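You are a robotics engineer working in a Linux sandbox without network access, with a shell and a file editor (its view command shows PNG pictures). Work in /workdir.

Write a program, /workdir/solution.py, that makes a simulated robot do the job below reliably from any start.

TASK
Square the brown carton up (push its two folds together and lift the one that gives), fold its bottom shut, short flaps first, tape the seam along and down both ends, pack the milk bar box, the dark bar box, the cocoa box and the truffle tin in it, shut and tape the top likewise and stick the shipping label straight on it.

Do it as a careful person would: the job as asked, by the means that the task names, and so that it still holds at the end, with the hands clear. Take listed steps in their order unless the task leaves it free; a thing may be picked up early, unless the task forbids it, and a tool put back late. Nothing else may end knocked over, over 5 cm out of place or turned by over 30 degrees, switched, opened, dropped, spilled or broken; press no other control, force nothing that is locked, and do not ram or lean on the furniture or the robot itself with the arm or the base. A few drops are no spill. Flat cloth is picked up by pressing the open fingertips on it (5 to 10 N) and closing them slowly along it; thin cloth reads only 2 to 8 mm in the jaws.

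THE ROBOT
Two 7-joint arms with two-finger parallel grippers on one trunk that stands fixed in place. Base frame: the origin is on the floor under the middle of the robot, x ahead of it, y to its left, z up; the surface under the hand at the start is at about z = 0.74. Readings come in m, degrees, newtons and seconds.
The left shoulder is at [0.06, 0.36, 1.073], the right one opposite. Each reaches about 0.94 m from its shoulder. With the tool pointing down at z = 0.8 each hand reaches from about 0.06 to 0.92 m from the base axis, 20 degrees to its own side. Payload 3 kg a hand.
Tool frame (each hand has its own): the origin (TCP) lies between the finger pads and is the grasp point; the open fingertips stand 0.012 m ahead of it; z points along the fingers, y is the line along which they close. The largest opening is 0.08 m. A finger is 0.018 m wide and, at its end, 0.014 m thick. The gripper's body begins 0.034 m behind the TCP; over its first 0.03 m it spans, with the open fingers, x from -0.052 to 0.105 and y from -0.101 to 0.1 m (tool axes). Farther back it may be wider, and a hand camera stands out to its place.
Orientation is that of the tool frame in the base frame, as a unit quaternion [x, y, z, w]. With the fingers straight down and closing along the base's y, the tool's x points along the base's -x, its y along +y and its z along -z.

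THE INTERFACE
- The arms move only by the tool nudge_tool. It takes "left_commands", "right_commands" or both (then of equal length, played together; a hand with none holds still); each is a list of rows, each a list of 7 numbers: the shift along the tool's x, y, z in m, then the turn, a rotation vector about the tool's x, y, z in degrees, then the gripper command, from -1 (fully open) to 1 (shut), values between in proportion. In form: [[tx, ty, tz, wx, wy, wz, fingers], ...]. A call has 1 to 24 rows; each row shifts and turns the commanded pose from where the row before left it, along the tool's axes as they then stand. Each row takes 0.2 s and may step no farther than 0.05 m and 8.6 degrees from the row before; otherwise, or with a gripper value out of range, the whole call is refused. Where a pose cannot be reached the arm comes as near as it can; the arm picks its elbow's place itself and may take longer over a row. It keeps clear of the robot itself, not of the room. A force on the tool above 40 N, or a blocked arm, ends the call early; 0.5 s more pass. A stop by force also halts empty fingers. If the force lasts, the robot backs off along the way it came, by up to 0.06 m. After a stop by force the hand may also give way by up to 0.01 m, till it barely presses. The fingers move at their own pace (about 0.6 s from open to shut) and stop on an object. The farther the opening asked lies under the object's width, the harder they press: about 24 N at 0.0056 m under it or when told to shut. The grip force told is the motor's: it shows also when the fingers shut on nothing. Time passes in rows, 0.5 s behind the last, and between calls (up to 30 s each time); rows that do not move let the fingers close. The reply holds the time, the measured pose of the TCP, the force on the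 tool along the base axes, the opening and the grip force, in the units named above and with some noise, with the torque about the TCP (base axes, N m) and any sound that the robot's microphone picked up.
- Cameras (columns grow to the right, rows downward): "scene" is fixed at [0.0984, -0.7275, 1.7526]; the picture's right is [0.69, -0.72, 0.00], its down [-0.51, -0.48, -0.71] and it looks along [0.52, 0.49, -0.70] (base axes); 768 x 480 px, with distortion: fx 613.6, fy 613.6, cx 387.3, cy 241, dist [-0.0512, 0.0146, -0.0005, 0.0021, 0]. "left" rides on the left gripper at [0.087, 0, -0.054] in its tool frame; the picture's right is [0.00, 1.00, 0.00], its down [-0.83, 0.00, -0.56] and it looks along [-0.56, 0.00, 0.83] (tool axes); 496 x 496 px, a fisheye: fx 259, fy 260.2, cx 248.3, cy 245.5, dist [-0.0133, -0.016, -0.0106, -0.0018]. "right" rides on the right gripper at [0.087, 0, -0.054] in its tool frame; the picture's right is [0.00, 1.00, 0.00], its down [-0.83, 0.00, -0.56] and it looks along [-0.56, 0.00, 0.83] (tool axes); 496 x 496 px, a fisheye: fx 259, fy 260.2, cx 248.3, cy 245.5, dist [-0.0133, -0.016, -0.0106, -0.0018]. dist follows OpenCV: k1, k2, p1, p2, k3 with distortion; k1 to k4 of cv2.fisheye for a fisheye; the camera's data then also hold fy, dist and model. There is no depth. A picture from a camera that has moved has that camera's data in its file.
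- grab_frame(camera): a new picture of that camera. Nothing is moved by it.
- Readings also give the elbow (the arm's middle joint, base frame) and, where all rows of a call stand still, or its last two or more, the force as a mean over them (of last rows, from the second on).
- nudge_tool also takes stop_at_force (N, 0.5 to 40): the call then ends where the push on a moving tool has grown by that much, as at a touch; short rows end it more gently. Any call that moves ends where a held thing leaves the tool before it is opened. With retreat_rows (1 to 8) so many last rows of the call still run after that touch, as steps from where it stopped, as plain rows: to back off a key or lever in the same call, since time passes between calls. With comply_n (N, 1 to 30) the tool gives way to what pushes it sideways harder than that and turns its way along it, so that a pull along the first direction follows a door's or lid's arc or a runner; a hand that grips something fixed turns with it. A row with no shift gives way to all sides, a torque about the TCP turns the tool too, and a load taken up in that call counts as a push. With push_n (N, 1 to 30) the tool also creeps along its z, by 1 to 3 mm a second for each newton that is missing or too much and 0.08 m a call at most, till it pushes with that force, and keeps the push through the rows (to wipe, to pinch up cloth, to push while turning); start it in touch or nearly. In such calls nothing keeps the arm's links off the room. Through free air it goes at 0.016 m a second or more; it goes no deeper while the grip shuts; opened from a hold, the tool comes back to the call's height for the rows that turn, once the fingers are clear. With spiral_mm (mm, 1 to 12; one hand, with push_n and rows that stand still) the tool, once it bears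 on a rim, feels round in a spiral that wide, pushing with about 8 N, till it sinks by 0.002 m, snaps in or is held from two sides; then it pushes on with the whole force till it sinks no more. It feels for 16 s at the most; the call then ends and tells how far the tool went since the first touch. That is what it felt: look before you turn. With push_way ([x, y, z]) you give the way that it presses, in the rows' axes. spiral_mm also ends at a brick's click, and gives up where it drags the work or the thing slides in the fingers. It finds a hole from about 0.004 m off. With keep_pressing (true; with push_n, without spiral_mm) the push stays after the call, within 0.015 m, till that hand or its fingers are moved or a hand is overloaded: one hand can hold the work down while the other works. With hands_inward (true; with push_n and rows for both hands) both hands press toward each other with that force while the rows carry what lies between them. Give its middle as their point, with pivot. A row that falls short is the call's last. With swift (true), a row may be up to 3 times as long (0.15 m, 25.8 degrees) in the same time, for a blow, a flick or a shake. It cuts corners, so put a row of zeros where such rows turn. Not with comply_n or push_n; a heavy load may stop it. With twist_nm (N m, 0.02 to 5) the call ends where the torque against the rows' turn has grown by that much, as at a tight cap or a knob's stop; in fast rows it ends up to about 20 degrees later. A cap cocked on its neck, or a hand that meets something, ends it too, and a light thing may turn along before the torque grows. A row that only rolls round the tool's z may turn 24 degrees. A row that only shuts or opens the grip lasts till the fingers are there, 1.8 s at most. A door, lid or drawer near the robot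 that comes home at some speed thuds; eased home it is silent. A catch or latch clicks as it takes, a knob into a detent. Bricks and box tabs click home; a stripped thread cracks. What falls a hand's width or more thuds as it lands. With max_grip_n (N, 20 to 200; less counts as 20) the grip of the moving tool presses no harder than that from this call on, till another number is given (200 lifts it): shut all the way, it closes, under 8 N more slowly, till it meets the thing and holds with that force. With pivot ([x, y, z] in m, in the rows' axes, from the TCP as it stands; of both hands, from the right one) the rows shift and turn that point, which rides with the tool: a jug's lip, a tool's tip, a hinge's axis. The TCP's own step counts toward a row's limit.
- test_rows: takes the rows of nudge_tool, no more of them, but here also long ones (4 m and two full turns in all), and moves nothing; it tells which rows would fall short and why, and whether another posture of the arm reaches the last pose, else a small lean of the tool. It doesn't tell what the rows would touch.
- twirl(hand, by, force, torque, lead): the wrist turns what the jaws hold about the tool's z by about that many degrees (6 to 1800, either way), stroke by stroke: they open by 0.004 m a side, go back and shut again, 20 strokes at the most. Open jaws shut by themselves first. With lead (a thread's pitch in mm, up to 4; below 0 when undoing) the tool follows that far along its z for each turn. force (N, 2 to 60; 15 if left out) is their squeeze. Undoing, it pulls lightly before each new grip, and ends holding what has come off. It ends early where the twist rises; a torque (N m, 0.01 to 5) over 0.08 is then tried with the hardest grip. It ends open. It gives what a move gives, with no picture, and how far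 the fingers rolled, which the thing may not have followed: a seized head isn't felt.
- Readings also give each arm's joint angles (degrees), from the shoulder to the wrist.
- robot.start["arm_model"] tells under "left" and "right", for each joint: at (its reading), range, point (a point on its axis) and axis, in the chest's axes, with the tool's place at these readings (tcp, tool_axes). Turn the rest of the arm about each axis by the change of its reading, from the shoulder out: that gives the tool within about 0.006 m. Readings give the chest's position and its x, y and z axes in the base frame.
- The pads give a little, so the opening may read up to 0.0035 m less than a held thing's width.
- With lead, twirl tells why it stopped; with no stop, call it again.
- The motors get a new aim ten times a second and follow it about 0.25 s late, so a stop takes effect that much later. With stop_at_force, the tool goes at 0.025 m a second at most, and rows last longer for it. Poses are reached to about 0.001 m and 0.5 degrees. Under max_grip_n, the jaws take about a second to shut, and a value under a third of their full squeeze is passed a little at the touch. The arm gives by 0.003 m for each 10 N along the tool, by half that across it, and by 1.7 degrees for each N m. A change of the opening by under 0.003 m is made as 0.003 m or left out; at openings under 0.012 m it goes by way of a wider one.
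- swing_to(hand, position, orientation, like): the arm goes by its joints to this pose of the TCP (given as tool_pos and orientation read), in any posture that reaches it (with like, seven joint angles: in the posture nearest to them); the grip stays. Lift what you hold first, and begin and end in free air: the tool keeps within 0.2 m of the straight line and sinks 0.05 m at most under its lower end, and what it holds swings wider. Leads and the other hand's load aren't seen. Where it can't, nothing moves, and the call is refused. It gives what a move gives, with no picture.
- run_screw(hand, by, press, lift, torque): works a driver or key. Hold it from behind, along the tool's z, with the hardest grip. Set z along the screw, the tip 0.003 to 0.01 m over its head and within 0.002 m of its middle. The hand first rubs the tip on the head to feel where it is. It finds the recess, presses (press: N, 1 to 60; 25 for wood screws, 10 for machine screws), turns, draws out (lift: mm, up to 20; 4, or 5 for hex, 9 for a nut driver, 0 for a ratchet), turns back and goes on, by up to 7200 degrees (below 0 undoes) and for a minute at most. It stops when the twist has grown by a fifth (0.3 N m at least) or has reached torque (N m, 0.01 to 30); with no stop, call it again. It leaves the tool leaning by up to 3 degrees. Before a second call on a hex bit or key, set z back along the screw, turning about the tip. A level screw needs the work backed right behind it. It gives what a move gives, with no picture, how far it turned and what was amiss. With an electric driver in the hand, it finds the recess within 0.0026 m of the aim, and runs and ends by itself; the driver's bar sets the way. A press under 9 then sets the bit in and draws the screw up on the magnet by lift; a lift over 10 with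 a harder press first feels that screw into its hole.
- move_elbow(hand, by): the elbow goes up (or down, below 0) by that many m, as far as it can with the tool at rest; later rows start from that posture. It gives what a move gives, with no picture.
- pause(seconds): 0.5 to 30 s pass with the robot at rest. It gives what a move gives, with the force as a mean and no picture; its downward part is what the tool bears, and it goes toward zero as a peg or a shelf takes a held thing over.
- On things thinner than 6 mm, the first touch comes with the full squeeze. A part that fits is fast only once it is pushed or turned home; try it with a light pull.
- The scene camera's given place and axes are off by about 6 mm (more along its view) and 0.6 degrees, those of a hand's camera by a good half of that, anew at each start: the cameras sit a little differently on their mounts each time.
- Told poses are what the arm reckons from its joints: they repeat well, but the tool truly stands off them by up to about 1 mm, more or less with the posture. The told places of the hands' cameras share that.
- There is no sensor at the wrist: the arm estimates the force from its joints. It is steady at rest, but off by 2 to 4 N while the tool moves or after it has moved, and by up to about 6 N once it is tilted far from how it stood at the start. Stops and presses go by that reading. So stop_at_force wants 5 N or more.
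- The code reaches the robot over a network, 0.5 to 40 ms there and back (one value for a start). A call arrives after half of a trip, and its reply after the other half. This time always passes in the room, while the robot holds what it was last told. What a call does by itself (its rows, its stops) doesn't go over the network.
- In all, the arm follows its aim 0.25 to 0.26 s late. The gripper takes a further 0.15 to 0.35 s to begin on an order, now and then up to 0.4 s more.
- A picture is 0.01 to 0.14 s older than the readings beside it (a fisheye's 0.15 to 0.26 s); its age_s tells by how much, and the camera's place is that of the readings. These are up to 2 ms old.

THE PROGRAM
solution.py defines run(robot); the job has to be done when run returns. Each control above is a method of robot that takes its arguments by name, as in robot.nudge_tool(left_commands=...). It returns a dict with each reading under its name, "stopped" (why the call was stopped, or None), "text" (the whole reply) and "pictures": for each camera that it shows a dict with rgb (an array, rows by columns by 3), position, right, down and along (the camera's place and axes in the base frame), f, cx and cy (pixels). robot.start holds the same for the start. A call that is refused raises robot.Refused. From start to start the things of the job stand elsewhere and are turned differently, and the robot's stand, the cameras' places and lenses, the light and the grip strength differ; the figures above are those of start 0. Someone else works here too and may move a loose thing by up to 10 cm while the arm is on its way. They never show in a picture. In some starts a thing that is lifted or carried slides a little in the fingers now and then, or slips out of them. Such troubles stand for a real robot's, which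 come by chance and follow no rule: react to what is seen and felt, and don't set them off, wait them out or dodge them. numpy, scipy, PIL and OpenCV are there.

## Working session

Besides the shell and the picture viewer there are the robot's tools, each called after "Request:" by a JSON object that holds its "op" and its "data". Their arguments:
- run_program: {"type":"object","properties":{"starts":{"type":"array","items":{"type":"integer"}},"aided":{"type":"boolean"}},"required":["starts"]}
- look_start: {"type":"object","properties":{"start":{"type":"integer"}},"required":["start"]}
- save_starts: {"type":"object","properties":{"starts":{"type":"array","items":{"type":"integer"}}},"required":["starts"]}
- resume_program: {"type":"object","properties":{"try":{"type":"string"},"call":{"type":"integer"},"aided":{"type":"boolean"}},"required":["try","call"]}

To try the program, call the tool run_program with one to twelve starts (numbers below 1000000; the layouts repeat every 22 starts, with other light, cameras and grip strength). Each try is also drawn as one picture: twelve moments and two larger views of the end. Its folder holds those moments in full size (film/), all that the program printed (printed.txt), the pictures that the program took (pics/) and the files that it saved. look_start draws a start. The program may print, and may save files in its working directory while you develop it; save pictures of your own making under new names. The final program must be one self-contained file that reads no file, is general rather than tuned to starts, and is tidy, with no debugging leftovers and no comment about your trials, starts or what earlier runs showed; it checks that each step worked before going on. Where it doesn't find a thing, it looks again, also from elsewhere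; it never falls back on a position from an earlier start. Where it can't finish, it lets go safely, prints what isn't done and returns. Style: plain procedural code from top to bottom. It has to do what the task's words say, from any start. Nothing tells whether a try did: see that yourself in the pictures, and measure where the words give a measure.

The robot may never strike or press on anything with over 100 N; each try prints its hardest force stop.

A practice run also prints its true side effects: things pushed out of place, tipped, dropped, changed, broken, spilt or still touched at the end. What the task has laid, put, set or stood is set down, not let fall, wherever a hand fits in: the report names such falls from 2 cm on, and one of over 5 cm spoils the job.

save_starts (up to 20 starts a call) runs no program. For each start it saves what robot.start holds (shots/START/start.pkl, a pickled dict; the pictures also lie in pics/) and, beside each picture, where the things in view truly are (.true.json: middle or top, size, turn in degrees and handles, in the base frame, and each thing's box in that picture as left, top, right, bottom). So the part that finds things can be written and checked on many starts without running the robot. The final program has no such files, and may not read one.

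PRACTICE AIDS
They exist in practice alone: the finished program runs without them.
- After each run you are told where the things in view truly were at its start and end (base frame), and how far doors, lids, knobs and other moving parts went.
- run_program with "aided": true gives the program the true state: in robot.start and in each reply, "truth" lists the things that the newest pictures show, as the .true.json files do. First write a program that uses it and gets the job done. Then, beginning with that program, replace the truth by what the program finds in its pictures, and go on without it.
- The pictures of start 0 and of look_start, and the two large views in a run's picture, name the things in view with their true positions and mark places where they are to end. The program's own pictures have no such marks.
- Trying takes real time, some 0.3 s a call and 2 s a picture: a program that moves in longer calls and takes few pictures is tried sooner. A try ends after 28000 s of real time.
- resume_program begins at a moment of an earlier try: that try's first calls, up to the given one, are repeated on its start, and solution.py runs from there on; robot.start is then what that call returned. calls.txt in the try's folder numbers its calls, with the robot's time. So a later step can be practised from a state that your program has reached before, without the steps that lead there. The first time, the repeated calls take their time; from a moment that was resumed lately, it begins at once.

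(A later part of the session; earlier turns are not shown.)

```bash
cd /workdir; sed -n 1,480p src/job.py
```

```text
# ---------------------------------------------------------------- the carton
# Its frame lies amid the walls: x along the long walls away from the robot, y to the left, z toward
# the flaps that are worked on. A flap's angle is 0 when it goes on straight from its wall, 90 when shut.

FLAT_SPOT = vec(0.65, -0.21)
LYING_PLACE = vec(0.68, -0.22, 30)
STANDING_PLACE = vec(0.67, -0.215, -45)
SHUT_PLACE = vec(0.685, -0.2, -18)
TURNED_PLACE = vec(0.65, -0.19, -5)
PACK_PLACE = vec(0.64, -0.163, -35)
CLEAR_HEIGHT = 0.1


def centre_height(floored):
    return 0.0522 if floored else 0.126


def box_frame(place=None, raised=0.0):
    box = S['box']
    return upright(box['place'] if place is None else place, TABLE + centre_height(box['floored']) + raised)


def lying_frame(place, a):
    R = rot(Z, place[2]) @ np.column_stack([-Y, Z, -X])
    return vec(place[0], place[1], TABLE) + R @ vec(0.075 * cos(a), 0.0036 + 0.075 * sin(a), 0), R


def hinge(side):
    """The middle of the hinge of the flap on the wall whose outward normal is side."""
    return side * 0.112 + Z * 0.047 if side[0] else side * 0.0767 + Z * 0.051


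def rise(*hands):
    """Take the hands up above the carton, and nearer to the trunk where the arm would be stretched."""
    tops = {hand: at_height(S['aim'][hand], max(TABLE + S['ceiling'] + 0.03, S['aim'][hand][0][2])) for hand in hands}
    for hand in hands:
        for _ in range(6):
            if solve(hand, tops[hand], reading(hand, 'joint angles'), 0) is None:
                tops[hand] = shifted(tops[hand], -0.015 * X)
    go(**{hand: [top] for hand, top in tops.items()})


def stand_by(hand):
    """Take a hand out of the other's way."""
    rise(hand)
    travel(hand, (vec(0.5, 0.4 if hand == 'left' else -0.5, 1.08), axes(-Z, Y)))


def holds(hand, width):
    return abs(reading(hand, 'finger_gap') - width) < 0.004


def release(hand):
    set_jaws(**{hand: min(0.08, reading(hand, 'finger_gap') + 0.016)})
    del S['loads'][hand]
    go_one(hand, backed(S['aim'][hand], 0.01), shifted(backed(S['aim'][hand], 0.01), 0.09 * Z))


def set_down(hand, pose):
    """Carry what a hand holds to above the pose, lower it onto the table and let go of it."""
    travel(hand, at_height(pose, max(pose[0][2] + 0.2, min(S['aim'][hand][0][2], TABLE + S['ceiling'] + 0.06))))
    go_one(hand, shifted(pose, 0.035 * Z), step=0.03)
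    go_one(hand, shifted(pose, -0.001 * Z), touch=8)
    release(hand)


def watch(what, target, find):
    """Both hands withdraw and look at the target from their own sides; if find sees nothing, from elsewhere."""
    rise(*HANDS)
    S['jaws'].update(left=0.08, right=0.08)
    apart = [max(0, 0.2 - side * (S['aim'][hand][0][1] - target[1])) * side * Y for hand, side in zip(HANDS, (1, -1))]
    go_both([shifted(S['aim'][hand], by) for hand, by in zip(HANDS, apart)])
    for bearing, tilt in ((45, 42), (70, 40), (40, 52)):
        for hand, side in zip(HANDS, (1, -1)):
            travel(hand, camera_pose(target, -side * bearing, tilt, 0.45))
        found = find([picture(hand) for hand in HANDS])
        if found is not None:
            return found
    raise Trouble('%s is not to be seen' % what)


def peer(hand, what, spots, find):
    """One hand looks down on one spot of the table after another, until find sees the thing."""
    rise(hand)
    for spot in spots:
        travel(hand, camera_pose(vec(*spot, TABLE), 0, 22, 0.4))
        found = find([picture(hand)])
        if found is not None:
            return found
    raise Trouble('%s is not to be seen' % what)


def near(seen, place, distance, degrees):
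    return seen is not None and np.linalg.norm(seen[:2] - place[:2]) < distance and abs(seen[2] - place[2]) < degrees


def look_at_carton(**expected):
    """Find the carton anew: on its side, as long as it has not been seen standing, else on its end."""
    def find(views):
        lying = S['lying'] and find_lying(views, *S['lying'])
        box = S['box'] if lying else find_box(views, S['box'])
        return box and (lying, box)

    S['box'].update(expected)
    middle = vec(0.69, -0.25) if S['lying'] else S['box']['place'][:2]
    S['lying'], S['box'] = watch('the carton', vec(*middle, TABLE + min(S['ceiling'] / 2, 0.126 - 0.06 * S['box']['floored'])), find)


def approach(pair, opening):
    """Both hands go above their poses."""
    top = TABLE + S['ceiling'] + 0.04
    S['jaws'].update(left=opening, right=opening)
    for hand, pose in reversed(list(zip(HANDS, pair))):
        travel(hand, at_height(pose, max(top, pose[0][2])))


# ---------------------------------------------------------------- squaring the carton up

def slide_flat(start, goal):
    """Drag the flat carton under the right hand's fingertips; it turns only as long as it slides, so to and fro."""
    def press(place, height):
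        return on(upright(place), (vec(0, -0.075, 0.012 + height), axes(-Z, -X)))

    stand_by('left')
    travel('right', press(start, 0.12))
    go_one('right', press(start, 0.03))
    if not go_one('right', press(start, 0.004), touch=6):
        height = S['at']['right'][0][2] - TABLE - 0.012 - 0.003
        shares = span(0, 1, 4 / max(abs(goal[2] - start[2]), 1))[1:-1]
        way = [start + (goal - start) * k + 0.012 * (-1) ** i * X for i, k in enumerate(shares)]
        go_one('right', *[press(place, height) for place in [start, *way, goal]], step=0.01, turn=2)
        log('drag', dev('right'), '%.4f' % height)  # DEV
        S['lying'] = goal, S['lying'][1]


def fold_poses(place, a, rock=0.0, apart=0.0, below=0.012, raised=0.0):
    """Fingers against the two folds of the lying carton, opened to the angle a and rocked on its corner."""
    board = 0.0036
    corner = vec(-0.11, board * max(cos(rock), cos(a - rock) if rock > 17 else 0))
    left = corner + 0.22 * vec(cos(rock), sin(rock))
    right = corner + 0.15 * vec(-cos(a - rock), sin(a - rock))
    out = board * max(sin(a - rock), sin(rock)) + apart + 0.009
    frame = upright(place, TABLE + raised)
    return [on(frame, (vec(0, left[0] + out, left[1] - board + 0.013), axes(-Z, X))),
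            on(frame, (vec(0, right[0] - out, max(0.001, right[1] - below) + 0.012), axes(-Z, -X)))]


def open_flat(flat):
    """Push the two folds together, lift the one that gives and open the carton past square."""
    def popping(a):
        left, right = fold_poses(flat, a, apart=-np.interp(a, [8, 26], [0.0165, 0.002]), below=0.007)
        return shifted(left, -0.0007 * Z), right

    def low(apart):
        left, right = fold_poses(flat, 0, apart=apart)
        return shifted(left, -0.0007 * Z), shifted(right, 0.001 * Z)

    approach(fold_poses(flat, 0, apart=0.012, raised=0.1), 0.08)
    go_both(fold_poses(flat, 0, apart=0.012, raised=0.035))
    seen = find_lying([picture(hand) for hand in HANDS], *S['lying'])
    expect(seen and near(seen[0], flat, 0.01, 3), 'the flat carton is not where it was')
    go_both(fold_poses(flat, 0, apart=0.012, raised=0.01), step=0.01)
    go_both(low(0.012), low(0), step=0.003)
    go_both(popping(2), step=0.002)
    go_both(*[popping(a) for a in span(2, 26, 1.1)])
    S['ceiling'] = 0.27
    go_both(*[fold_poses(flat, a, max(0, a - 47), -0.001) for a in span(26, 96, 3)])
    go_both(*[fold_poses(flat + (LYING_PLACE - flat) * k, 96, 49, -0.001, raised=0.003) for k in span(0, 1, 0.1)])
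    go_both(*[fold_poses(LYING_PLACE, a, max(0, a - 49), -0.001, raised=0.003) for a in span(96, 45, 3)])
    go_both(fold_poses(LYING_PLACE, 40, apart=0.015, raised=0.003))
    S['ceiling'], S['lying'] = 0.14, (LYING_PLACE, 41)


def flap_pinch(side, a, along, lean=0, bend=0):
    """Jaws on the rim of the left (side 1) or right (-1) long flap, bent outward by bend."""
    B = rot(X, -side * bend)
    root = vec(side * 0.075 * cos(a) + along, side * 0.075 * sin(a), 0.051)
    return root + B @ vec(0, side * 0.0018, 0.063), B @ rot(Y, lean) @ axes(-Z, Y)


def check_pinch(*hands):
    for hand in hands:
        expect(0.0012 < reading(hand, 'finger_gap') < 0.007, 'the %s jaws do not hold the flap' % hand)


def stand_up(place, a):
    """Take the lying carton by its upper bottom flap and stand it on its top flaps."""
    start, end = lying_frame(place, a), upright(STANDING_PLACE, TABLE + 0.126)
    pinch = flap_pinch(1, a, -0.075 * cos(a))
    entry = on(start, (pinch[0], rot(X, -12) @ pinch[1]))
    stand_by('left')
    S['jaws']['right'] = 0.05
    travel('right', shifted(backed(entry, 0.07), 0.2 * Z), like=(-37, 27, 18, 151, 129, 82, -93))
    go_one('right', backed(entry, 0.06), entry, step=0.02)
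    set_jaws(right=0)
    check_pinch('right')
    S['ceiling'] = 0.26
    way = []
    for k in span(0, 1, 0.067)[1:]:
        R = rot(Z, (STANDING_PLACE[2] + 90 - place[2]) * k) @ rot(start[1][:, 0], -90 * k) @ start[1]
        height = 0.127 * sin(90 * k) + (0.075 * sin(a) + 0.004) * cos(90 * k) + 0.012
        way.append(on(at_height((start[0] + (end[0] - start[0]) * k, R), TABLE + height), pinch))
    go_one('right', *way)
    check_pinch('right')
    go_one('right', on(end, pinch), step=0.003)
    set_jaws(right=0.03)
    S['box']['a'] = a + 9


def erect():
    """Bring the flat carton to where both hands reach its folds, open it and stand it up."""
    for _ in range(8):
        if not S['lying']:
            return
        place, a = S['lying']
        goal = vec(*FLAT_SPOT, np.clip(place[2], 5, 12))
        if a > 25:
            stand_up(place, a)
        elif near(place, goal, 0.012, 8):
            open_flat(place)
        else:
            slide_flat(place, goal)
        look_at_carton()
    raise Trouble('the carton does not come to stand')


def long_pinches(frame, a, bends=(0, 0)):
    return [on(frame, flap_pinch(side, a, -side * 0.075, -side * 22, bend)) for side, bend in zip((1, -1), bends)]


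def pinch_long_flaps():
    pair = long_pinches(box_frame(), S['box']['a'], -S['box']['flaps'][2:])
    approach([backed(pose, 0.05) for pose in pair], 0.04)
    go_both([backed(pose, 0.05) for pose in pair])
    go_both(pair, step=0.02)
    set_jaws(left=0, right=0)
    check_pinch(*HANDS)


def slide_by_flaps(place, a, bends=(0, 0), raised=0.0):
    start = S['box']['place']
    go_both(*[long_pinches(box_frame(start + (place - start) * k, raised), a, bends) for k in span(0, 1, 0.1)],
            long_pinches(box_frame(place), a, bends))
    S['box']['place'] = place


def splay_long_flaps(bends):
    """Bend the pinched flaps outward, so that they stay out of the way, and let go of them."""
    frame, a = box_frame(), S['box']['a']
    start, rest = -S['box']['flaps'][2:], 0.556 * (bends - 10)
    go_both(*[long_pinches(frame, a, start + (bends - start) * k) for k in span(0, 1, 0.08)])
    go_both(*[long_pinches(frame, a, bends + (rest - bends) * k) for k in span(0, 1, 0.2)])
    S['box']['flaps'][2:] = -rest
    release_flaps()


def release_flaps():
    set_jaws(left=0.04, right=0.04)
    go_both([backed(S['aim'][hand], 0.05) for hand in HANDS])


def set_square():
    """Fold the walls past square, so that they spring back to it, and bring the carton to where it is shut."""
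    pinch_long_flaps()
    frame = box_frame(raised=0.004)
    go_both(*[long_pinches(frame, a) for a in span(S['box']['a'], 135, 3)])
    call('pause', seconds=5)
    go_both(*[long_pinches(frame, a) for a in span(135, 89, 4)])
    S['box']['a'] = 89
    slide_by_flaps(SHUT_PLACE, 89, raised=0.004)
    check_pinch(*HANDS)
    splay_long_flaps(vec(62, 62))
    look_at_carton()
    expect(abs(S['box']['a'] - 90) < 7, 'the carton is not square')


# ---------------------------------------------------------------- folding the flaps

def flap_push(side, angle, lean, radius, out=0.0, face=1):
    """Fingers, leaning outward, against a flap's outer (1) or inner (-1) face, or its rim where that comes first."""
    along, normal = cos(angle) * Z - sin(angle) * side, face * (cos(angle) * side + sin(angle) * Z)
    z, x = -cos(lean) * Z - sin(lean) * side, cos(lean) * side - sin(lean) * Z
    if face * (angle + lean) < 0:
        tip = hinge(side) + 0.075 * along + 0.0018 * normal + face * 0.009 * x + (0.075 - radius) * z
    else:
        tip = hinge(side) + radius * along + normal * (0.0018 + 0.009 * abs(x @ normal))
    return on(box_frame(), (tip - 0.012 * z + face * out * side, axes(z, np.cross(z, x))))


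def fold_short_flaps():
    """Both hands crease the short flaps well past shut, so that they stay low."""
    def pair(angle, out=0.0):
        radius = np.interp(angle, [30, 130], [0.06, 0.044])
        return [flap_push(-X, angle, np.interp(angle, [-20, 20], [10, 22]), radius, out), flap_push(X, angle, 0, radius, out)]

    start = min(S['box']['flaps'][:2].min(), -5)
    approach(pair(start, 0.012), 0.05)
    go_both(pair(start, 0.012), step=0.02)
    go_both(*[pair(angle) for angle in span(start, 135, 5)])
    go_both(*[pair(angle) for angle in span(135, 55, 10)])
    look_at_carton(flaps=np.r_[65, 65, S['box']['flaps'][2:]])
    expect(S['box']['flaps'][:2].min() > 18, 'a short flap stands up')


def fold_long_flaps():
    """The right hand holds the short flaps down while the left folds its long flap; then the right folds its own."""
    def push(side, angle, out=0.0):
        pose = flap_push(side, angle, np.interp(angle, [-10, 70], [10, 30]), np.interp(angle, [45, 120], [0.058, 0.03]), out)
        return shifted(pose, -0.025 * box_frame()[1][:, 0])

    def hold(height):
        return on(box_frame(), (vec(0, -0.05, height + 0.012), axes(-Z, -X)))

    left, right = np.minimum(S['box']['flaps'][2:], -10)
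    approach([push(Y, left, 0.015), hold(0.14)], 0.06)
    S['jaws']['right'] = 0.08
    go_both([push(Y, left, 0.015), hold(0.09)], step=0.02)
    go_one('right', hold(0.044), step=0.01)
    go_one('left', *[push(Y, angle) for angle in span(left, 90, 5)], shifted(push(Y, 90), -0.002 * Z))
    above = at_height(push(-Y, right, 0.025), hold(0.14)[0][2])
    go_one('right', hold(0.14), above, push(-Y, right, 0.025), step=0.03)
    go_one('right', *[push(-Y, angle) for angle in span(right, 90, 5)])
    call('pause', seconds=2)
    go_both(*[(push(Y, angle), push(-Y, angle)) for angle in span(90, 30, 10)], (push(Y, 30, 0.04), push(-Y, 30, 0.04)))
    look_at_carton(flaps=vec(85, 85, 48, 48))
    expect(S['box']['flaps'][2:].min() > 33, 'a long flap stands up')
    S['bare'] = set(range(18))


# ---------------------------------------------------------------- taping
# The gun's frame: x toward its nose, y toward the roll's side, z along the roller's axle.

GUN_GRASP = vec(-0.037, -0.016, 0.002), axes(vec(sin(16), 0, -cos(16)), Y)
GUN_POSTURE = (-10, 32, 9, 93, 85, 61, 46)
GUN_PARKING = vec(0.7, -0.63, 0)
CORNER = 0.012 * math.pi / 2
SEAM = 0.2272
END_STRETCHES = np.array([(0.006, 0.015), (0.026, 0.036), (0.044, 0.049)])


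def gun_frame(place, face=1):
    if face > 0:
        return upright(place, TABLE + 0.029)
    return on(upright(place, TABLE + 0.027), (np.zeros(3), rot(Y, -4) @ rot(X, 180)))


def gun_grasp(place):
    return on(gun_frame(place), GUN_GRASP)


def look_at_gun():
    spots = [(0.75, -0.6), (0.8, -0.42), (0.75, -0.75), (0.86, -0.25), (0.62, -0.5)]
    if S['gun']:
        spots.insert(0, np.clip(S['gun'][0][:2], (0.62, -0.75), (0.84, -0.25)))
    S['gun'] = peer('right', 'the tape gun', spots, lambda views: find_gun(views, S['gun']))


def is_free(pose):
    """Can the right hand get down to this pose, clear of the carton?"""
    points = placed(pose, hand_points(0.05))
    carton = [] if S['lying'] else [(upright(S['box']['place']), vec(0.12, 0.085, centre_height(S['box']['floored']) + 0.06))]
    return clearance(points, carton + solids_near(None, S['goods'], None)) > 0.005 and all(posture('right', backed(pose, by), 0.4) is not None for by in (0, 0.12))


def grip_gun(grasp):
    """Shut the right jaws on the gun's handle by this grasp; False if it is not where it was, or is not caught."""
    place, face = S['gun']
    pose = on(gun_frame(place, face), grasp)
    S['jaws']['right'] = 0.05
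    travel('right', at_height(backed(pose, 0.12), max(S['aim']['right'][0][2], TABLE + 0.15)))
    go_one('right', backed(pose, 0.12), backed(pose, 0.05))
    seen, support = fit([picture('right')], 'red', gun_shape(face), place, vec(0.02, 0.02, 12))
    log('gun hover', ((seen - place) * [1e3, 1e3, 1]).round(1), 'q%.2f' % support)  # DEV
    if support > 0.6 and near(seen, place, 0.008, 4):
        S['gun'], pose = (seen, face), on(gun_frame(seen, face), grasp)
        if go_one('right', backed(pose, 0.04), pose, touch=10):
            set_jaws(right=0)
            log('gun grip', dev('right'))  # DEV
            if holds('right', 0.0215):
                S['loads']['right'] = pose
                return True
            set_jaws(right=0.05)
    go_one('right', backed(S['aim']['right'], 0.06))
    return False


def right_gun():
    """Lift a gun that lies amiss by its butt, so that it swings down between the pads, and tip it over its nose onto its plate."""
    def grasp(way, pitch):
        return vec(-0.138, -0.016, 0.002 * face), axes(vec(sin(pitch), 0, -face * cos(pitch)), way * Y)

    def tipping(slope):
        nose = vec(0.1535, -0.016, np.interp(slope, [20, 50], [0.003, -0.003]))
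        lean = np.interp(slope, [5, 45], [0, 55 - pitch])
        return on(upright(GUN_PARKING), (nose + rot(Y, slope) @ vec(-0.2915, 0, 0.028), axes(vec(sin(lean), 0, -cos(lean)), way * Y)))

    place, face = S['gun']
    for pitch, way in grid((0, 25, -25), (face, -face)):
        pose = on(gun_frame(place, face), grasp(way, pitch))
        if is_free(pose) and posture('right', shifted(pose, 0.3 * Z), 0.4) is not None:
            break
    else:
        raise Trouble('the tape gun lies where it cannot be taken')
    if grip_gun(grasp(way, pitch)):
        go_one('right', shifted(S['aim']['right'], 0.3 * Z), step=0.02)
        travel('right', shifted(tipping(85), 0.035 * Z))
        hang_off()  # DEV
        go_one('right', *[tipping(slope) for slope in span(85, 0, 3)], step=0.02)
        hang_off()  # DEV
        S['gun'] = GUN_PARKING, 1
        release('right')


def take_gun():
    for _ in range(5):
        look_at_gun()
        place, face = S['gun']
        if face < 0 or not is_free(gun_grasp(place)):
            right_gun()
        elif grip_gun(GUN_GRASP):
            S.setdefault('gun_home', S['gun'][0])
            go_one('right', shifted(S['aim']['right'], 0.03 * Z), step=0.01)
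            go_one('right', shifted(S['aim']['right'], 0.12 * Z), step=0.02)
            expect(holds('right', 0.0215), 'the tape gun has slipped')
            return
    raise Trouble('the tape gun could not be taken')


def lay_gun(place):
    set_down('right', gun_grasp(place))
    S['gun'] = place, 1
    look_at_gun()
    expect(near(S['gun'][0], place, 0.03, 20), 'the tape gun does not lie where it should')


def check_gun():
    """The left hand looks whether the handle is still at its place between the right pads."""
    def shape(x):
        p, R = on(GUN_GRASP, (vec(x[0], 0, x[1]), rot(Y, x[2])))
        return [placed(S['at']['right'], (gun_handle() - p) @ R)]

    travel('left', camera_pose(shape(np.zeros(3))[0].mean(0), -45, 60, 0.33))
    slide, support = fit([picture('left')], 'red', shape, np.zeros(3), vec(0.01, 0.01, 5))
    log('sits', (slide * [1e3, 1e3, 1]).round(1), 'q%.2f' % support)  # DEV
    expect(support > 0.5 and np.linalg.norm(slide[:2]) < 0.009 and abs(slide[2]) < 6, 'the tape gun has slid in the jaws')


def roller_pose(run, slope, press):
    """The hand's pose with the roller pressed on the seam, run from the far top edge, the nose down by slope."""
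    radius = 0.012 - press
    far, near = np.clip(run / CORNER, 0, 1) * 90, np.clip((run - CORNER - SEAM) / CORNER, 0, 1) * 90
    along = np.clip(run - CORNER, 0, SEAM)
    down = max(-run, run - 2 * CORNER - SEAM, 0)
    roller = vec(SEAM / 2 - along + radius * cos(far + near), 0, 0.0528 - down + radius * sin(far + near))
    R = rot(Y, slope) @ rot(X, 90)
    return on(on(box_frame(), (roller - R @ vec(0.1415, -0.0505, 0), R)), GUN_GRASP)


def roll_on(stretch, start, end, slope, press, most, more):
    """Roll over a stretch, and again with more press until its tape is heard to run; returns the press to go on with."""
    for trial in np.arange(press, most + 1e-4, more):
        S['heard'] = ''
        go_one('right', roller_pose(start, slope, trial), roller_pose(end, slope, trial), step=0.004)
        S['bare'] -= set(range(stretch, stretch + S['heard'].count('rip')))
        if stretch not in S['bare']:
            S.setdefault('rolls', []).append('%.0f%s' % (trial * 1000, '*' * (S['heard'].count('rip') - 1) + 'S' * ('snap' in S['heard'])))  # DEV
            return trial
    S.setdefault('rolls', []).append('-')  # DEV
    return press


def tape_seam():
    """The left hand holds the flaps shut while the right runs the gun up the far wall, along the seam and down."""
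    frame = box_frame()

    def end_hold(height):
        return on(frame, (vec(-0.08, 0, height) + rot(Y, -25) @ vec(0, 0, 0.0158), rot(Y, -25) @ axes(-Z, Y)))
```

```bash
cd /workdir; sed -n 480,1009p src/job.py
```

```text
    def side_hold(height, out=0.05):
        R = rot(X, -35) @ axes(-Z, X)
        return on(frame, (vec(-0.03, out, height + 0.005) - 0.012 * R[:, 2], R))

    take_gun()
    ready = roller_pose(-0.049, 78, -0.025)
    aside = shifted(ready, frame[1] @ vec(-0.03, -0.2, 0.04))
    go_one('right', at_height(S['aim']['right'], TABLE + 0.27))
    travel('right', aside, like=GUN_POSTURE)
    go_one('right', shifted(ready, frame[1] @ vec(0, -0.1, 0)), ready, step=0.03)
    settle('right')
    S['jaws']['left'] = 0.06
    check_gun()
    travel('left', end_hold(0.15))
    go_one('left', end_hold(0.11))
    go_one('left', end_hold(0.052), step=0.008)
    S['jaws']['left'] = 0.03
    go_one('left', end_hold(0.052), end_hold(0.047), step=0.001)
    log('hold', dev('left'))  # DEV
    gun_off()  # DEV
    press = 0.006
    for i, (start, end) in enumerate(reversed(END_STRETCHES)):
        press = roll_on(i, -end, -start, 78, press, 0.024, 0.003)
    go_one('right', *[roller_pose(run, 78, -0.001) for run in span(-0.004, CORNER + 0.002, 0.003)], step=0.004)
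    press = 0.001
    marks = CORNER + np.linspace(0, SEAM, 13)
    for i, (start, end) in enumerate(zip(marks, marks[1:])):
        press = roll_on(3 + i, start + 0.005, end - 0.005, 70, press, 0.0115, 0.0015)
        if i == 3:
            go_one('left', end_hold(0.075), step=0.01)
            S['jaws']['left'] = 0.06
            go_one('left', shifted(end_hold(0.08), 0.1 * frame[1][:, 1]), side_hold(0.08, 0.09), side_hold(0.06))
            go_one('left', side_hold(0.043), step=0.004)
            log('side hold', dev('left'))  # DEV
    edge = CORNER + SEAM
    go_one('right', *[roller_pose(edge - 0.004, slope, -0.002) for slope in span(70, 6, 4)])
    go_one('right', *[roller_pose(run, 6, -0.002) for run in span(edge, edge + CORNER + 0.003, 0.003)])
    press = 0.002
    for i, (start, end) in enumerate(edge + CORNER + END_STRETCHES):
        press = roll_on(15 + i, start, end, 6, press, 0.016, 0.002)
    gun_off()  # DEV
    S['heard'] = ''
    end -= 0.004
    go_one('right', *[roller_pose(end, slope, 0.003) for slope in span(6, 30, 4)])
    for slope in span(34, 58, 4):
        go_one('right', roller_pose(end, slope, 0.003), turn=4)
        if 'snap' in S['heard']:
            break
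    log('cut', slope, S['heard'], ' '.join(S.pop('rolls')))  # DEV
    away = roller_pose(end, slope, -0.02)
    go_one('right', away, shifted(away, 0.08 * Z), step=0.02)
    go_one('left', side_hold(0.07), step=0.01)
    stand_by('left')
    go_one('right', shifted(roller_pose(edge, 70, -0.06), frame[1] @ vec(0.05, -0.2, 0)))
    lay_gun(S['gun_home'] if S['box']['floored'] else S['gun'][0])
    look_at_carton(flaps=vec(90, 90, 90, 90))
    S['bare'] = S['bare'] & {0, 1, 2} | bare_stretches(picture('left'))
    expect(not S['bare'] and S['box']['flaps'][2:].min() > 75, 'the tape does not hold all along')


# ---------------------------------------------------------------- turning the carton over

def turn_over():
    """Clamp the long walls between both hands' fingertips and roll the carton onto its taped bottom."""
    start = S['box']['place']

    def clamp(angle, press=0.004, lift=0.02, tilt=None):
        place = start + (TURNED_PLACE - start) * angle / 180
        height = 0.1136 * sin(angle) + max(0.126 * cos(angle), -0.053 * cos(angle)) + lift
        frame = on(upright(place, TABLE + height), (np.zeros(3), rot(Y, angle)))
        tilt = np.interp(angle, [20, 160], [10, -10]) if tilt is None else tilt
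        pair = []
        for side in (1, -1):
            z, x = -side * cos(tilt) * Y - sin(tilt) * Z, side * sin(tilt) * Y - cos(tilt) * Z
            edge = 0.009 * np.sign(tilt)
            tip = vec(0, side * (0.0785 - press), edge - 0.008) + edge * x
            pair.append(on(frame, (tip - 0.012 * z, axes(z, np.cross(z, x)))))
        return pair

    wide = clamp(0, -0.03, 0)
    S['jaws'].update(left=0.08, right=0.08)
    for hand, pose, like in zip(HANDS, wide, ((18, 60, 13, 66, 61, 68, -119), (-9, 22, 2, 128, 89, 61, -147))):
        travel(hand, shifted(backed(pose, 0.02), 0.2 * Z), like=like)
    go_both(wide)
    go_both(clamp(0, lift=0), step=0.004)
    log('clamp', dev('left'), dev('right'))  # DEV
    go_both(clamp(0), step=0.005)
    go_both(*[clamp(angle) for angle in span(0, 180, 4.5)])
    go_both(*[clamp(180, tilt=tilt) for tilt in span(-10, -25, 2)])
    go_both(clamp(180, lift=0.001, tilt=-25), step=0.004)
    go_both(clamp(180, -0.02, 0.001, -25), step=0.005)
    go_both([backed(S['aim'][hand], 0.04) for hand in HANDS])
    S['ceiling'] = 0.2
    look_at_carton(place=TURNED_PLACE, floored=True, flaps=vec(0, 0, 0, 0))
    expect(near(S['box']['place'], TURNED_PLACE, 0.035, 9), 'the carton has not come along')


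def open_top():
    """Bring the carton to where the left hand can fill it and bend its top flaps outward."""
    def pair(angle, out=0.0):
        return [flap_push(side, angle, lean, 0.055, out, -1) for side, lean in ((-X, 22), (X, 0))]

    pinch_long_flaps()
    slide_by_flaps(PACK_PLACE, S['box']['a'])
    splay_long_flaps(vec(62, 80))
    look_at_carton()
    approach(pair(0, 0.012), 0.05)
    go_both(pair(0, 0.012), step=0.02)
    go_both(*[pair(angle) for angle in span(0, -90, 6)])
    go_both(*[pair(angle) for angle in span(-90, -30, 10)])
    look_at_carton(flaps=np.r_[-44, -44, S['box']['flaps'][2:]])
    expect(S['box']['flaps'].max() < -18, 'a top flap is in the way')


# ---------------------------------------------------------------- the goods

GOOD_TINTS = {'milk bar box': 'green', 'dark bar box': 'blue', 'cocoa box': 'orange', 'truffle tin': 'red'}
GOODS = tuple(GOOD_TINTS)
# How each is packed: the grasp's pitch and place on it, then its place, droop and roll in the carton.
PACKING = {'milk bar box': (29, -0.021, 0.034, vec(0.061, -0.016, 0.0072), 13, 18),
           'dark bar box': (29, -0.021, 0.034, vec(-0.061, -0.016, 0.0072), 13, -18),
           'cocoa box': (34, -0.031, 0.034, vec(0, -0.011, 0.0036), 24, 0),
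           'truffle tin': (20, 0.0, 0.031, vec(0, -0.007, 0.0396), 0, 0)}


def half_size(name):
    return vec(0.0285, 0.0285, 0.0185) if 'tin' in name else vec(0.045, 0.026, 0.018)


def block(low, high, pitch=0.012):
    """Points all over the faces of a block."""
    grid = np.stack(np.meshgrid(*[span(a, b, pitch) for a, b in zip(low, high)]), -1).reshape(-1, 3)
    return grid[((grid == low) | (grid == high)).any(1)]


def hand_points(opening):
    parts = [block((-0.02, -0.101, -0.1), (0.02, 0.101, -0.034), 0.02), block((-0.052, -0.016, -0.078), (-0.028, 0.016, -0.042)),
             block((0.069, -0.013, -0.082), (0.105, 0.013, -0.048)), block((-0.045, -0.045, -0.2), (0.045, 0.045, -0.107), 0.03)]
    for z in span(-0.034, 0.012, 0.008):
        out = opening / 2 + np.interp(z, [-0.02, -0.006, 0.012], [0.026, 0.017, 0.014])
        parts.append([(x, side * y, z) for x in (-0.01, 0.01) for y in (opening / 2, out) for side in (1, -1)])
    return np.vstack(parts)


def clearance(points, solids):
    """The least distance of the points from the solids, each a frame with half sizes."""
    least = 1.0
    for (p, R), half in solids:
        over = np.abs((points - p) @ R) - half
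        least = min(least, (np.linalg.norm(np.maximum(over, 0), axis=1) + np.minimum(over.max(1), 0)).min())
    return least


def solids_near(name, goods, carton):
    """What the hand has to keep clear of at a good: the other goods, the feeder and the open carton."""
    solids = [(upright(place, TABLE + 0.018), half_size(other)) for other, place in goods.items() if other != name]
    label = upright(S['label'])
    solids += [(shifted(label, label[1] @ vec(0.026, 0, 0.0375)), vec(0.06, 0.06, 0.0375)),
               (shifted(label, 0.07 * Z), vec(0.06, 0.04, 0.008))]
    if carton is not None:
        frame = upright(carton)
        solids += [(shifted(frame, 0.053 * Z), vec(0.114, 0.079, 0.053)),
                   (shifted(frame, 0.138 * Z), vec(0.112, 0.116, 0.034)), (shifted(frame, 0.13 * Z), vec(0.168, 0.076, 0.03))]
    return solids


def grasp_on(pitch, along, height, roll=0, yaw=0):
    return on((np.zeros(3), rot(Z, yaw)), (vec(along, 0, height), rot(X, roll) @ rot(Y, -pitch) @ np.diag([1.0, -1, -1])))


def grasp_yaws(name):
    return range(0, 360, 20 if 'tin' in name else 180)


def packing_grasps(name):
    return [grasp_on(*PACKING[name][:3], yaw=yaw) for yaw in grasp_yaws(name)]


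def moving_grasps(name):
    return [grasp_on(pitch, along, height, roll, yaw) for height, roll in ((0.027, 0), (0.034, 0), (0.034, 9), (0.034, -9))
            for pitch in (0, 25) for along in ((0,) if 'tin' in name else (0, -0.02, 0.02)) for yaw in grasp_yaws(name)]


def grasp_room(name, pose, solids):
    points = hand_points(2 * half_size(name)[1] + 0.016) @ pose[1].T + pose[0]
    return clearance(np.vstack([points, points + 0.04 * Z, points + 0.09 * Z]), solids)


def best_grasp(name, place, grasps, solids, margin=0.0):
    """The grasp with the most room and the least twist of the wrist that the left arm reaches, or None."""
    poses = [on(upright(place), grasp) for grasp in grasps]
    rooms = [min(grasp_room(name, pose, solids), 0.012) for pose in poses]
    for i in sorted(range(len(grasps)), key=lambda i: (-rooms[i], abs(natural('left', poses[i])[6] + 30) // 50)):
        if rooms[i] > 0.003 + margin and all(posture('left', shifted(poses[i], up * Z), 1 + 30 * margin) is not None for up in (0, 0.22)):
            return grasps[i]
    return None


def outline(name, place):
    half = half_size(name)
    frame = upright(place)
    return block((-half[0], -half[1], 0.017), (half[0], half[1], 0.019)) @ frame[1].T + frame[0]


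def lies_well(name, goods, margin=0.0):
    """Is this good out of the way of the work on the carton, and can it be taken for packing?"""
    return (outline(name, goods[name])[:, 1].min() > 2 * margin
            and best_grasp(name, goods[name], packing_grasps(name), solids_near(name, goods, PACK_PLACE), margin) is not None)


def obstacles(name, carton):
    """What a good has to keep clear of: the carton, flat while its place is None, and all that the hand has to."""
    flat = [(on(upright(S['lying'][0]), (vec(0, -0.075, 0.018), np.eye(3))), vec(0.127, 0.185, 0.02))] if carton is None else []
    return solids_near(name, S['goods'], carton) + flat


def fits(name, place, solids, gap):
    points, (front, left) = outline(name, place), S['edges']
    return points[:, 0].min() > front + 0.01 and points[:, 1].max() < left - 0.01 and clearance(points, solids) > gap


def free_place(name, grasp, carton):
    """The nearest place where this good, held by this grasp, can be set down and lies well."""
    goods, (front, left) = S['goods'], S['edges']
    solids = obstacles(name, carton)
    others = [other for other in goods if other != name and lies_well(other, goods)]
    places = [vec(x, y, goods[name][2] + yaw) for x in span(front + 0.04, 0.86, 0.025) for y in span(0.06, left - 0.04, 0.025)
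              for yaw in range(-150, 181, 30)]
    for place in sorted(places, key=lambda p: np.linalg.norm(p[:2] - goods[name][:2]) + 4e-4 * abs(p[2] - goods[name][2])):
        after = {**goods, name: place}
        if (fits(name, place, solids, 0.02) and grasp_room(name, on(upright(place), grasp), solids) > 0.005
                and lies_well(name, after, 0.007) and best_grasp(name, place, [grasp], solids) is not None
                and all(lies_well(other, after) for other in others)):
            return place
    return None


def slide_out(name, carton):
    """Drag a good that the jaws cannot get round, under the fingertips, to where they can."""
    start, solids = S['goods'][name], obstacles(name, carton)
    gap = min(0.006, clearance(outline(name, start), solids) - 0.001)
    points = hand_points(0.02)
    presses = [grasp_on(0, 0, 0.048, yaw=yaw) for yaw in (90, 270)]
    for far in span(0.03, 0.12, 0.015):
        for bearing in range(0, 360, 20):
            way = [start + k * vec(cos(bearing), sin(bearing), 0) for k in span(0, far, 0.015)]
            if not all(fits(name, place, solids, gap) for place in way[1:]):
                continue
            if grasp_room_at_best(name, way[-1], solids) < 0.01:
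                continue
            for press in presses:
                poses = [on(upright(place), press) for place in way]
                if (all(clearance(points @ R.T + p, solids) > 0.003 for p, R in poses)
                        and all(posture('left', pose) is not None for pose in (poses[0], poses[-1]))):
                    log('slide', name, start, '->', way[-1])  # DEV
                    S['jaws']['left'] = 0.02
                    travel('left', at_height(poses[0], TABLE + S['ceiling'] + 0.06))
                    go_one('left', shifted(poses[0], 0.015 * Z), step=0.03)
                    if not go_one('left', shifted(poses[0], -0.008 * Z), touch=6):
                        height = S['at']['left'][0][2] - 0.003
                        go_one('left', at_height(poses[0], height), at_height(poses[-1], height), step=0.008)
                    S['goods'][name] = way[-1]
                    look_at_goods(name)
                    return True
    return False


def grasp_room_at_best(name, place, solids):
    grasp = best_grasp(name, place, moving_grasps(name), solids)
    return 0 if grasp is None else grasp_room(name, on(upright(place), grasp), solids)


def take_good(name, grasp):
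    """Lift a good off the table; False if it is not where it was, or is not caught."""
    width = 2 * half_size(name)[1]
    pose = on(upright(S['goods'][name]), grasp)
    S['jaws']['left'] = width + 0.016
    travel('left', at_height(pose, TABLE + S['ceiling'] + 0.06))
    go_one('left', shifted(pose, 0.04 * Z), step=0.03)
    seen = find_good([picture('left')], name, S['goods'][name])
    if near(seen, S['goods'][name], 0.008, 6):
        pose = on(upright(seen), grasp)
        if go_one('left', shifted(pose, 0.03 * Z), pose, touch=8):
            set_jaws(left=0)
            if holds('left', width):
                S['loads']['left'] = pose
                rise('left')
                expect(holds('left', width), 'the %s has slipped' % name)
                return True
            set_jaws(left=width + 0.016)
    log('missed', name, dev('left'))  # DEV
    return False


def move_good(name, carton=None):
    """Set a good down where it lies well; False if there is no way to do so now."""
    grasp = best_grasp(name, S['goods'][name], moving_grasps(name), obstacles(name, carton))
    place = None if grasp is None else free_place(name, grasp, carton)
    log('move', name, S['goods'][name], '->', place)  # DEV
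    if place is None:
        return False
    if take_good(name, grasp):
        S['goods'][name] = place
        set_down('left', on(upright(place), grasp))
    look_at_goods(name)
    return True


def look_at_goods(*needed):
    """Find the goods on the table anew, from more than one place if the needed ones do not show at once."""
    def find(views):
        for name in unseen[:]:
            place = find_good(views, name, S['goods'][name])
            if place is not None:
                S['goods'][name] = place
                unseen.remove(name)
        return None if set(needed) & set(unseen) else True

    unseen = list(S['goods'])
    peer('left', ' or '.join('the ' + name for name in needed), [(0.71, 0.12), (0.73, 0.28), (0.8, 0.02), (0.62, 0.05)], find)


def make_room():
    """Move the goods that lie where the carton is worked on, or too near to be taken beside it."""
    look_at_goods(*GOODS)
    for _ in range(8):
        astray = [name for name in GOODS if not lies_well(name, S['goods'])]
        if not any(move_good(name) for name in astray) and not any(slide_out(name, None) for name in astray):
            break
    log('astray', astray)  # DEV
    if S['gun'][0][1] > -0.575:
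        take_gun()
        lay_gun(vec(S['gun'][0][0], -0.63, 0))
    look_at_carton()


def packing_pose(name, raised):
    """The hand's pose with the good at its place in the carton; raised, it is nearer the middle and more upright."""
    pitch, along, height, spot, droop, roll = PACKING[name]
    lowest = half_size(name)[0] * sin(droop) + half_size(name)[1] * abs(sin(roll)) * cos(droop)
    spot = spot * vec(np.interp(raised, [0.01, 0.04, 0.15], [1, 0.9, 0.6]), 1, 1) + (lowest + raised - 0.0522) * Z
    R = rot(Z, -90) @ rot(Y, np.interp(raised, [0.06, 0.15], [droop, 5])) @ rot(X, np.interp(raised, [0.04, 0.15], [roll, max(roll, 3)]))
    return on(on(box_frame(), (spot, R)), grasp_on(pitch, along, height))


def stow(name):
    """Lower the good that the left hand holds into the carton."""
    above = at_height(packing_pose(name, 0.15), TABLE + 0.235)
    travel('left', (vec(0.62, 0.1, TABLE + 0.3), above[1]))
    go_one('left', above)
    expect(holds('left', 2 * half_size(name)[1]), 'the %s has slipped' % name)
    go_one('left', packing_pose(name, 0.06), step=0.02)
    ok = go_one('left', packing_pose(name, 0.04), packing_pose(name, 0.01), packing_pose(name, -0.001), touch=7)
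    high = S['at']['left'][0][2] - packing_pose(name, 0)[0][2]
    picture('left'); log('placed', name, ok, '%.1f' % (high * 1e3), dev('left'), TRUTH[name]['centre'], TRUTH[name]['tilt']); held_off(name)  # DEV
    expect(high < 0.014, 'the %s does not go down' % name)
    set_jaws(left=2 * half_size(name)[1] + 0.01)
    go_one('left', packing_pose(name, 0.04), packing_pose(name, 0.06), above, step=0.03)
    del S['loads']['left']


def lies_inside(name):
    travel('left', camera_pose(box_frame()[0], 40, 20, 0.31))
    view = picture('left')
    log('inside', name, ['%.3f' % share_inside(view, other) for other in GOODS], TRUTH[name]['centre'], TRUTH[name]['tilt'])  # DEV
    return share_inside(view, name) > (0.08 if 'cocoa' in name else 0.04)


def pack(name):
    for _ in range(6):
        if name in S['lifted'] and lies_inside(name):
            del S['goods'][name]
            look_at_carton()
            return
        look_at_goods(name)
        carton = S['box']['place']
        grasp = best_grasp(name, S['goods'][name], packing_grasps(name), solids_near(name, S['goods'], carton))
        if grasp is None:
            expect(move_good(name, carton) or slide_out(name, carton), 'the %s lies where it cannot be taken' % name)
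        elif take_good(name, grasp):
            S['lifted'].add(name)
            stow(name)
    raise Trouble('the %s could not be packed' % name)


# ---------------------------------------------------------------- the label

def label_pinch(frame, along, up, pitch):
    """The left hand's pose at the near end of the label, whose frame is given, pitched down toward it."""
    return on(frame, (vec(along, 0, up), axes(vec(cos(pitch), 0, -sin(pitch)), vec(sin(pitch), 0, cos(pitch)))))


def look_at_label():
    S['label'] = peer('left', 'the label', [(0.82, 0.1), (0.82, 0.25), (0.8, -0.02)], lambda views: find_label(views, S['label']))


def take_label():
    """Pinch the end that hangs over the feeder and peel the label off."""
    look_at_label()
    frame = upright(S['label'], TABLE + 0.075)
    S['jaws']['left'] = 0.03
    travel('left', label_pinch(frame, -0.13, 0.2, 40), like=(45, 25, -35, 118, -25, 0, -45))
    go_one('left', label_pinch(frame, -0.09, 0.007, 40))
    settle('left')
    go_one('left', label_pinch(frame, -0.051, 0.007, 40), step=0.01)
    S['jaws']['left'] = 0.018
    go_one('left', label_pinch(frame, -0.041, 0.02, 40), step=0.002)
    set_jaws(left=0)
    go_one('left', label_pinch(frame, -0.036, 0.067, 40), label_pinch(frame, -0.03, 0.12, 40), step=0.005)
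    go_one('left', label_pinch(frame, -0.06, 0.17, 40))


def stick_label():
    """Lay the label along the left long flap, pin its far end, let go of the near one and press all of it on."""
    def dab(along, height, lean=0):
        R = rot(Y, lean) @ axes(-Z, -Y)
        return on(frame, (vec(along, 0, height + 0.009 * sin(lean)) - 0.012 * R[:, 2], R))

    take_label()
    frame = on(box_frame(), (vec(0, 0.036, 0.0528), np.eye(3)))
    go_one('left', label_pinch(frame, -0.011, 0.13, 40))
    settle('left')
    go_one('left', *[label_pinch(frame, *way) for way in ((-0.011, 0.08, 40), (-0.028, 0.06, 45), (-0.039, 0.033, 50))], step=0.005)
    S['jaws']['right'] = 0.04
    travel('right', shifted(dab(0.05, 0.1, 10), -0.2 * frame[1][:, 1]))
    go_one('right', dab(0.06, 0.05, 12), dab(0.04, 0.01, 12), step=0.03)
    go_one('right', dab(0.04, -0.005, 12), step=0.003)
    set_jaws(left=0.02)
    go_one('left', label_pinch(frame, -0.055, 0.033, 50), step=0.004)
    go_one('left', label_pinch(frame, -0.09, 0.04, 50), step=0.004)
    go_one('left', shifted(label_pinch(frame, -0.1, 0.06, 50), 0.2 * frame[1][:, 1]))
    stand_by('left')
    go_one('right', dab(0.04, 0.008, 12), dab(0.03, 0.03))
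    for along in span(0.028, -0.046, 0.019):
        go_one('right', dab(along, 0.012), dab(along, -0.005), dab(along, -0.005), dab(along, 0.012), step=0.004)
    place = vec(*frame[0][:2], S['box']['place'][2])
    seen = watch('the label on the carton', frame[0], lambda views: find_stuck_label(views, place))
    log('label', seen - place, 'q%.2f' % S['support'], TRUTH['shipping label']['centre'], TRUTH['shipping label']['yaw'], TRUTH['shipping label']['foot_top_z'])  # DEV
    expect(near(seen, place, 0.02, 8), 'the label is not straight')


# ---------------------------------------------------------------- the job

def survey():
    """Each hand looks round from above its side of the table, to check its camera and to find the things."""
    go(**{hand: [at_height(S['aim'][hand], 1.08)] for hand in HANDS})
    views = {hand: [] for hand in HANDS}
    for hand, side, point in (('right', -1, vec(0.62, -0.42, 1.13)), ('left', 1, vec(0.62, 0.12, 1.13))):
        for bearing, tilt in ((0, 12), (60, 30), (-60, 30), (0, 42)):
            travel(hand, camera_pose(point, side * bearing, tilt, 0))
            views[hand].append(picture(hand))
        calibrate(views[hand], [])
    lying, S['gun'] = find_lying(views['right'] + views['left'], None, 2), find_gun(views['right'])
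    S['goods'] = {name: find_good(views['left'], name) for name in GOODS}
    flat = 'board', lambda x: lying_shape(np.r_[x, 1.5]), lying and lying[0]
    calibrate(views['right'], [flat, ('red', gun_shape(1), S['gun'] and S['gun'][0])])
    calibrate(views['left'], [flat] + [(GOOD_TINTS[name], good_shape(name), S['goods'][name]) for name in GOODS])
    S['lying'], S['edges'], S['label'] = lying or S['lying'], find_edges(views['left']), find_label(views['left'])
    if lying is None:
        look_at_carton()
    if S['gun'] is None:
        look_at_gun()
    if S['label'] is None:
        look_at_label()


def bring_back():
    pinch_long_flaps()
    slide_by_flaps(SHUT_PLACE, S['box']['a'], -S['box']['flaps'][2:])
    release_flaps()
    look_at_carton()
    expect(near(S['box']['place'], SHUT_PLACE, 0.015, 6), 'the carton has not come along')


def let_go():
    """After a mishap: take both hands clear of the work, and set down what they still carry."""
    for hand in HANDS:
        pose = S['aim'][hand]
        if hand in S['loads']:
            go_one(hand, shifted(pose, 0.06 * Z), step=0.02)
        elif pose[0][2] < TABLE + S['ceiling'] + 0.03:
            set_jaws(**{hand: S['jaws'][hand] or 0.04})
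            go_one(hand, backed(pose, 0.03), step=0.02)
    rise(*HANDS)
    for hand, pose in list(S['loads'].items()):
        if reading(hand, 'finger_gap') > 0.01:
            stand_by('left' if hand == 'right' else 'right')
            go_one(hand, shifted(S['aim'][hand], (pose[0][1] - S['aim'][hand][0][1]) * 0.6 * Y))
            set_down(hand, pose)
    S['loads'] = {}


def attempt(step, *arguments):
    """Do a step; where it goes wrong, let go, look at the carton anew and try again."""
    for last in (False, False, False, True):
        try:
            return step(*arguments)
        except Trouble as trouble:
            print('%s: %s' % (step.__name__, trouble))
            dev_trouble()  # DEV
            let_go()
            expect(not last, trouble)
            look_at_carton()


def run(robot):
    S.update(robot=robot, chest=vec(*robot.start['chest position']), at={}, heard='', jaws=dict(left=0.08, right=0.08), loads={},
             mounts={hand: (np.zeros(3), np.eye(3)) for hand in HANDS}, ceiling=0.08, lifted=set(), lying=(None, 2),
             box={'place': STANDING_PLACE, 'a': 50, 'floored': False, 'flaps': np.zeros(4)})
    robot.start.setdefault('arm_model', MODEL)  # DEV
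    S['model'] = {hand: {key: np.array(value) for key, value in robot.start['arm_model'][hand].items()} for hand in HANDS}
    note(robot.start)
    S['aim'] = dict(S['at'])
    job = [('finding the things', survey), ('making room', make_room),
           ('opening the carton', erect), ('squaring it up', set_square),
           ('folding the short bottom flaps', fold_short_flaps), ('folding the long bottom flaps', fold_long_flaps),
           ('taping the bottom', tape_seam), ('turning the carton over', turn_over), ('opening its top', open_top),
           *[('packing the ' + name, pack, name) for name in GOODS],
           ('folding the short top flaps', fold_short_flaps), ('sliding the carton back', bring_back),
           ('folding the long top flaps', fold_long_flaps), ('taping the top', tape_seam), ('sticking the label on', stick_label)]
    for i, (_, *step) in enumerate(job):
        if not dev_step(i, job): continue  # DEV
        try:
            attempt(*step)
        except Trouble as trouble:
            print('Stopped, since %s. Not done: %s.' % (trouble, ', '.join(what for what, *_ in job[i:])))
            return
    dev_step(len(job), job)  # DEV
    print('The carton is packed, taped and labelled.')
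```

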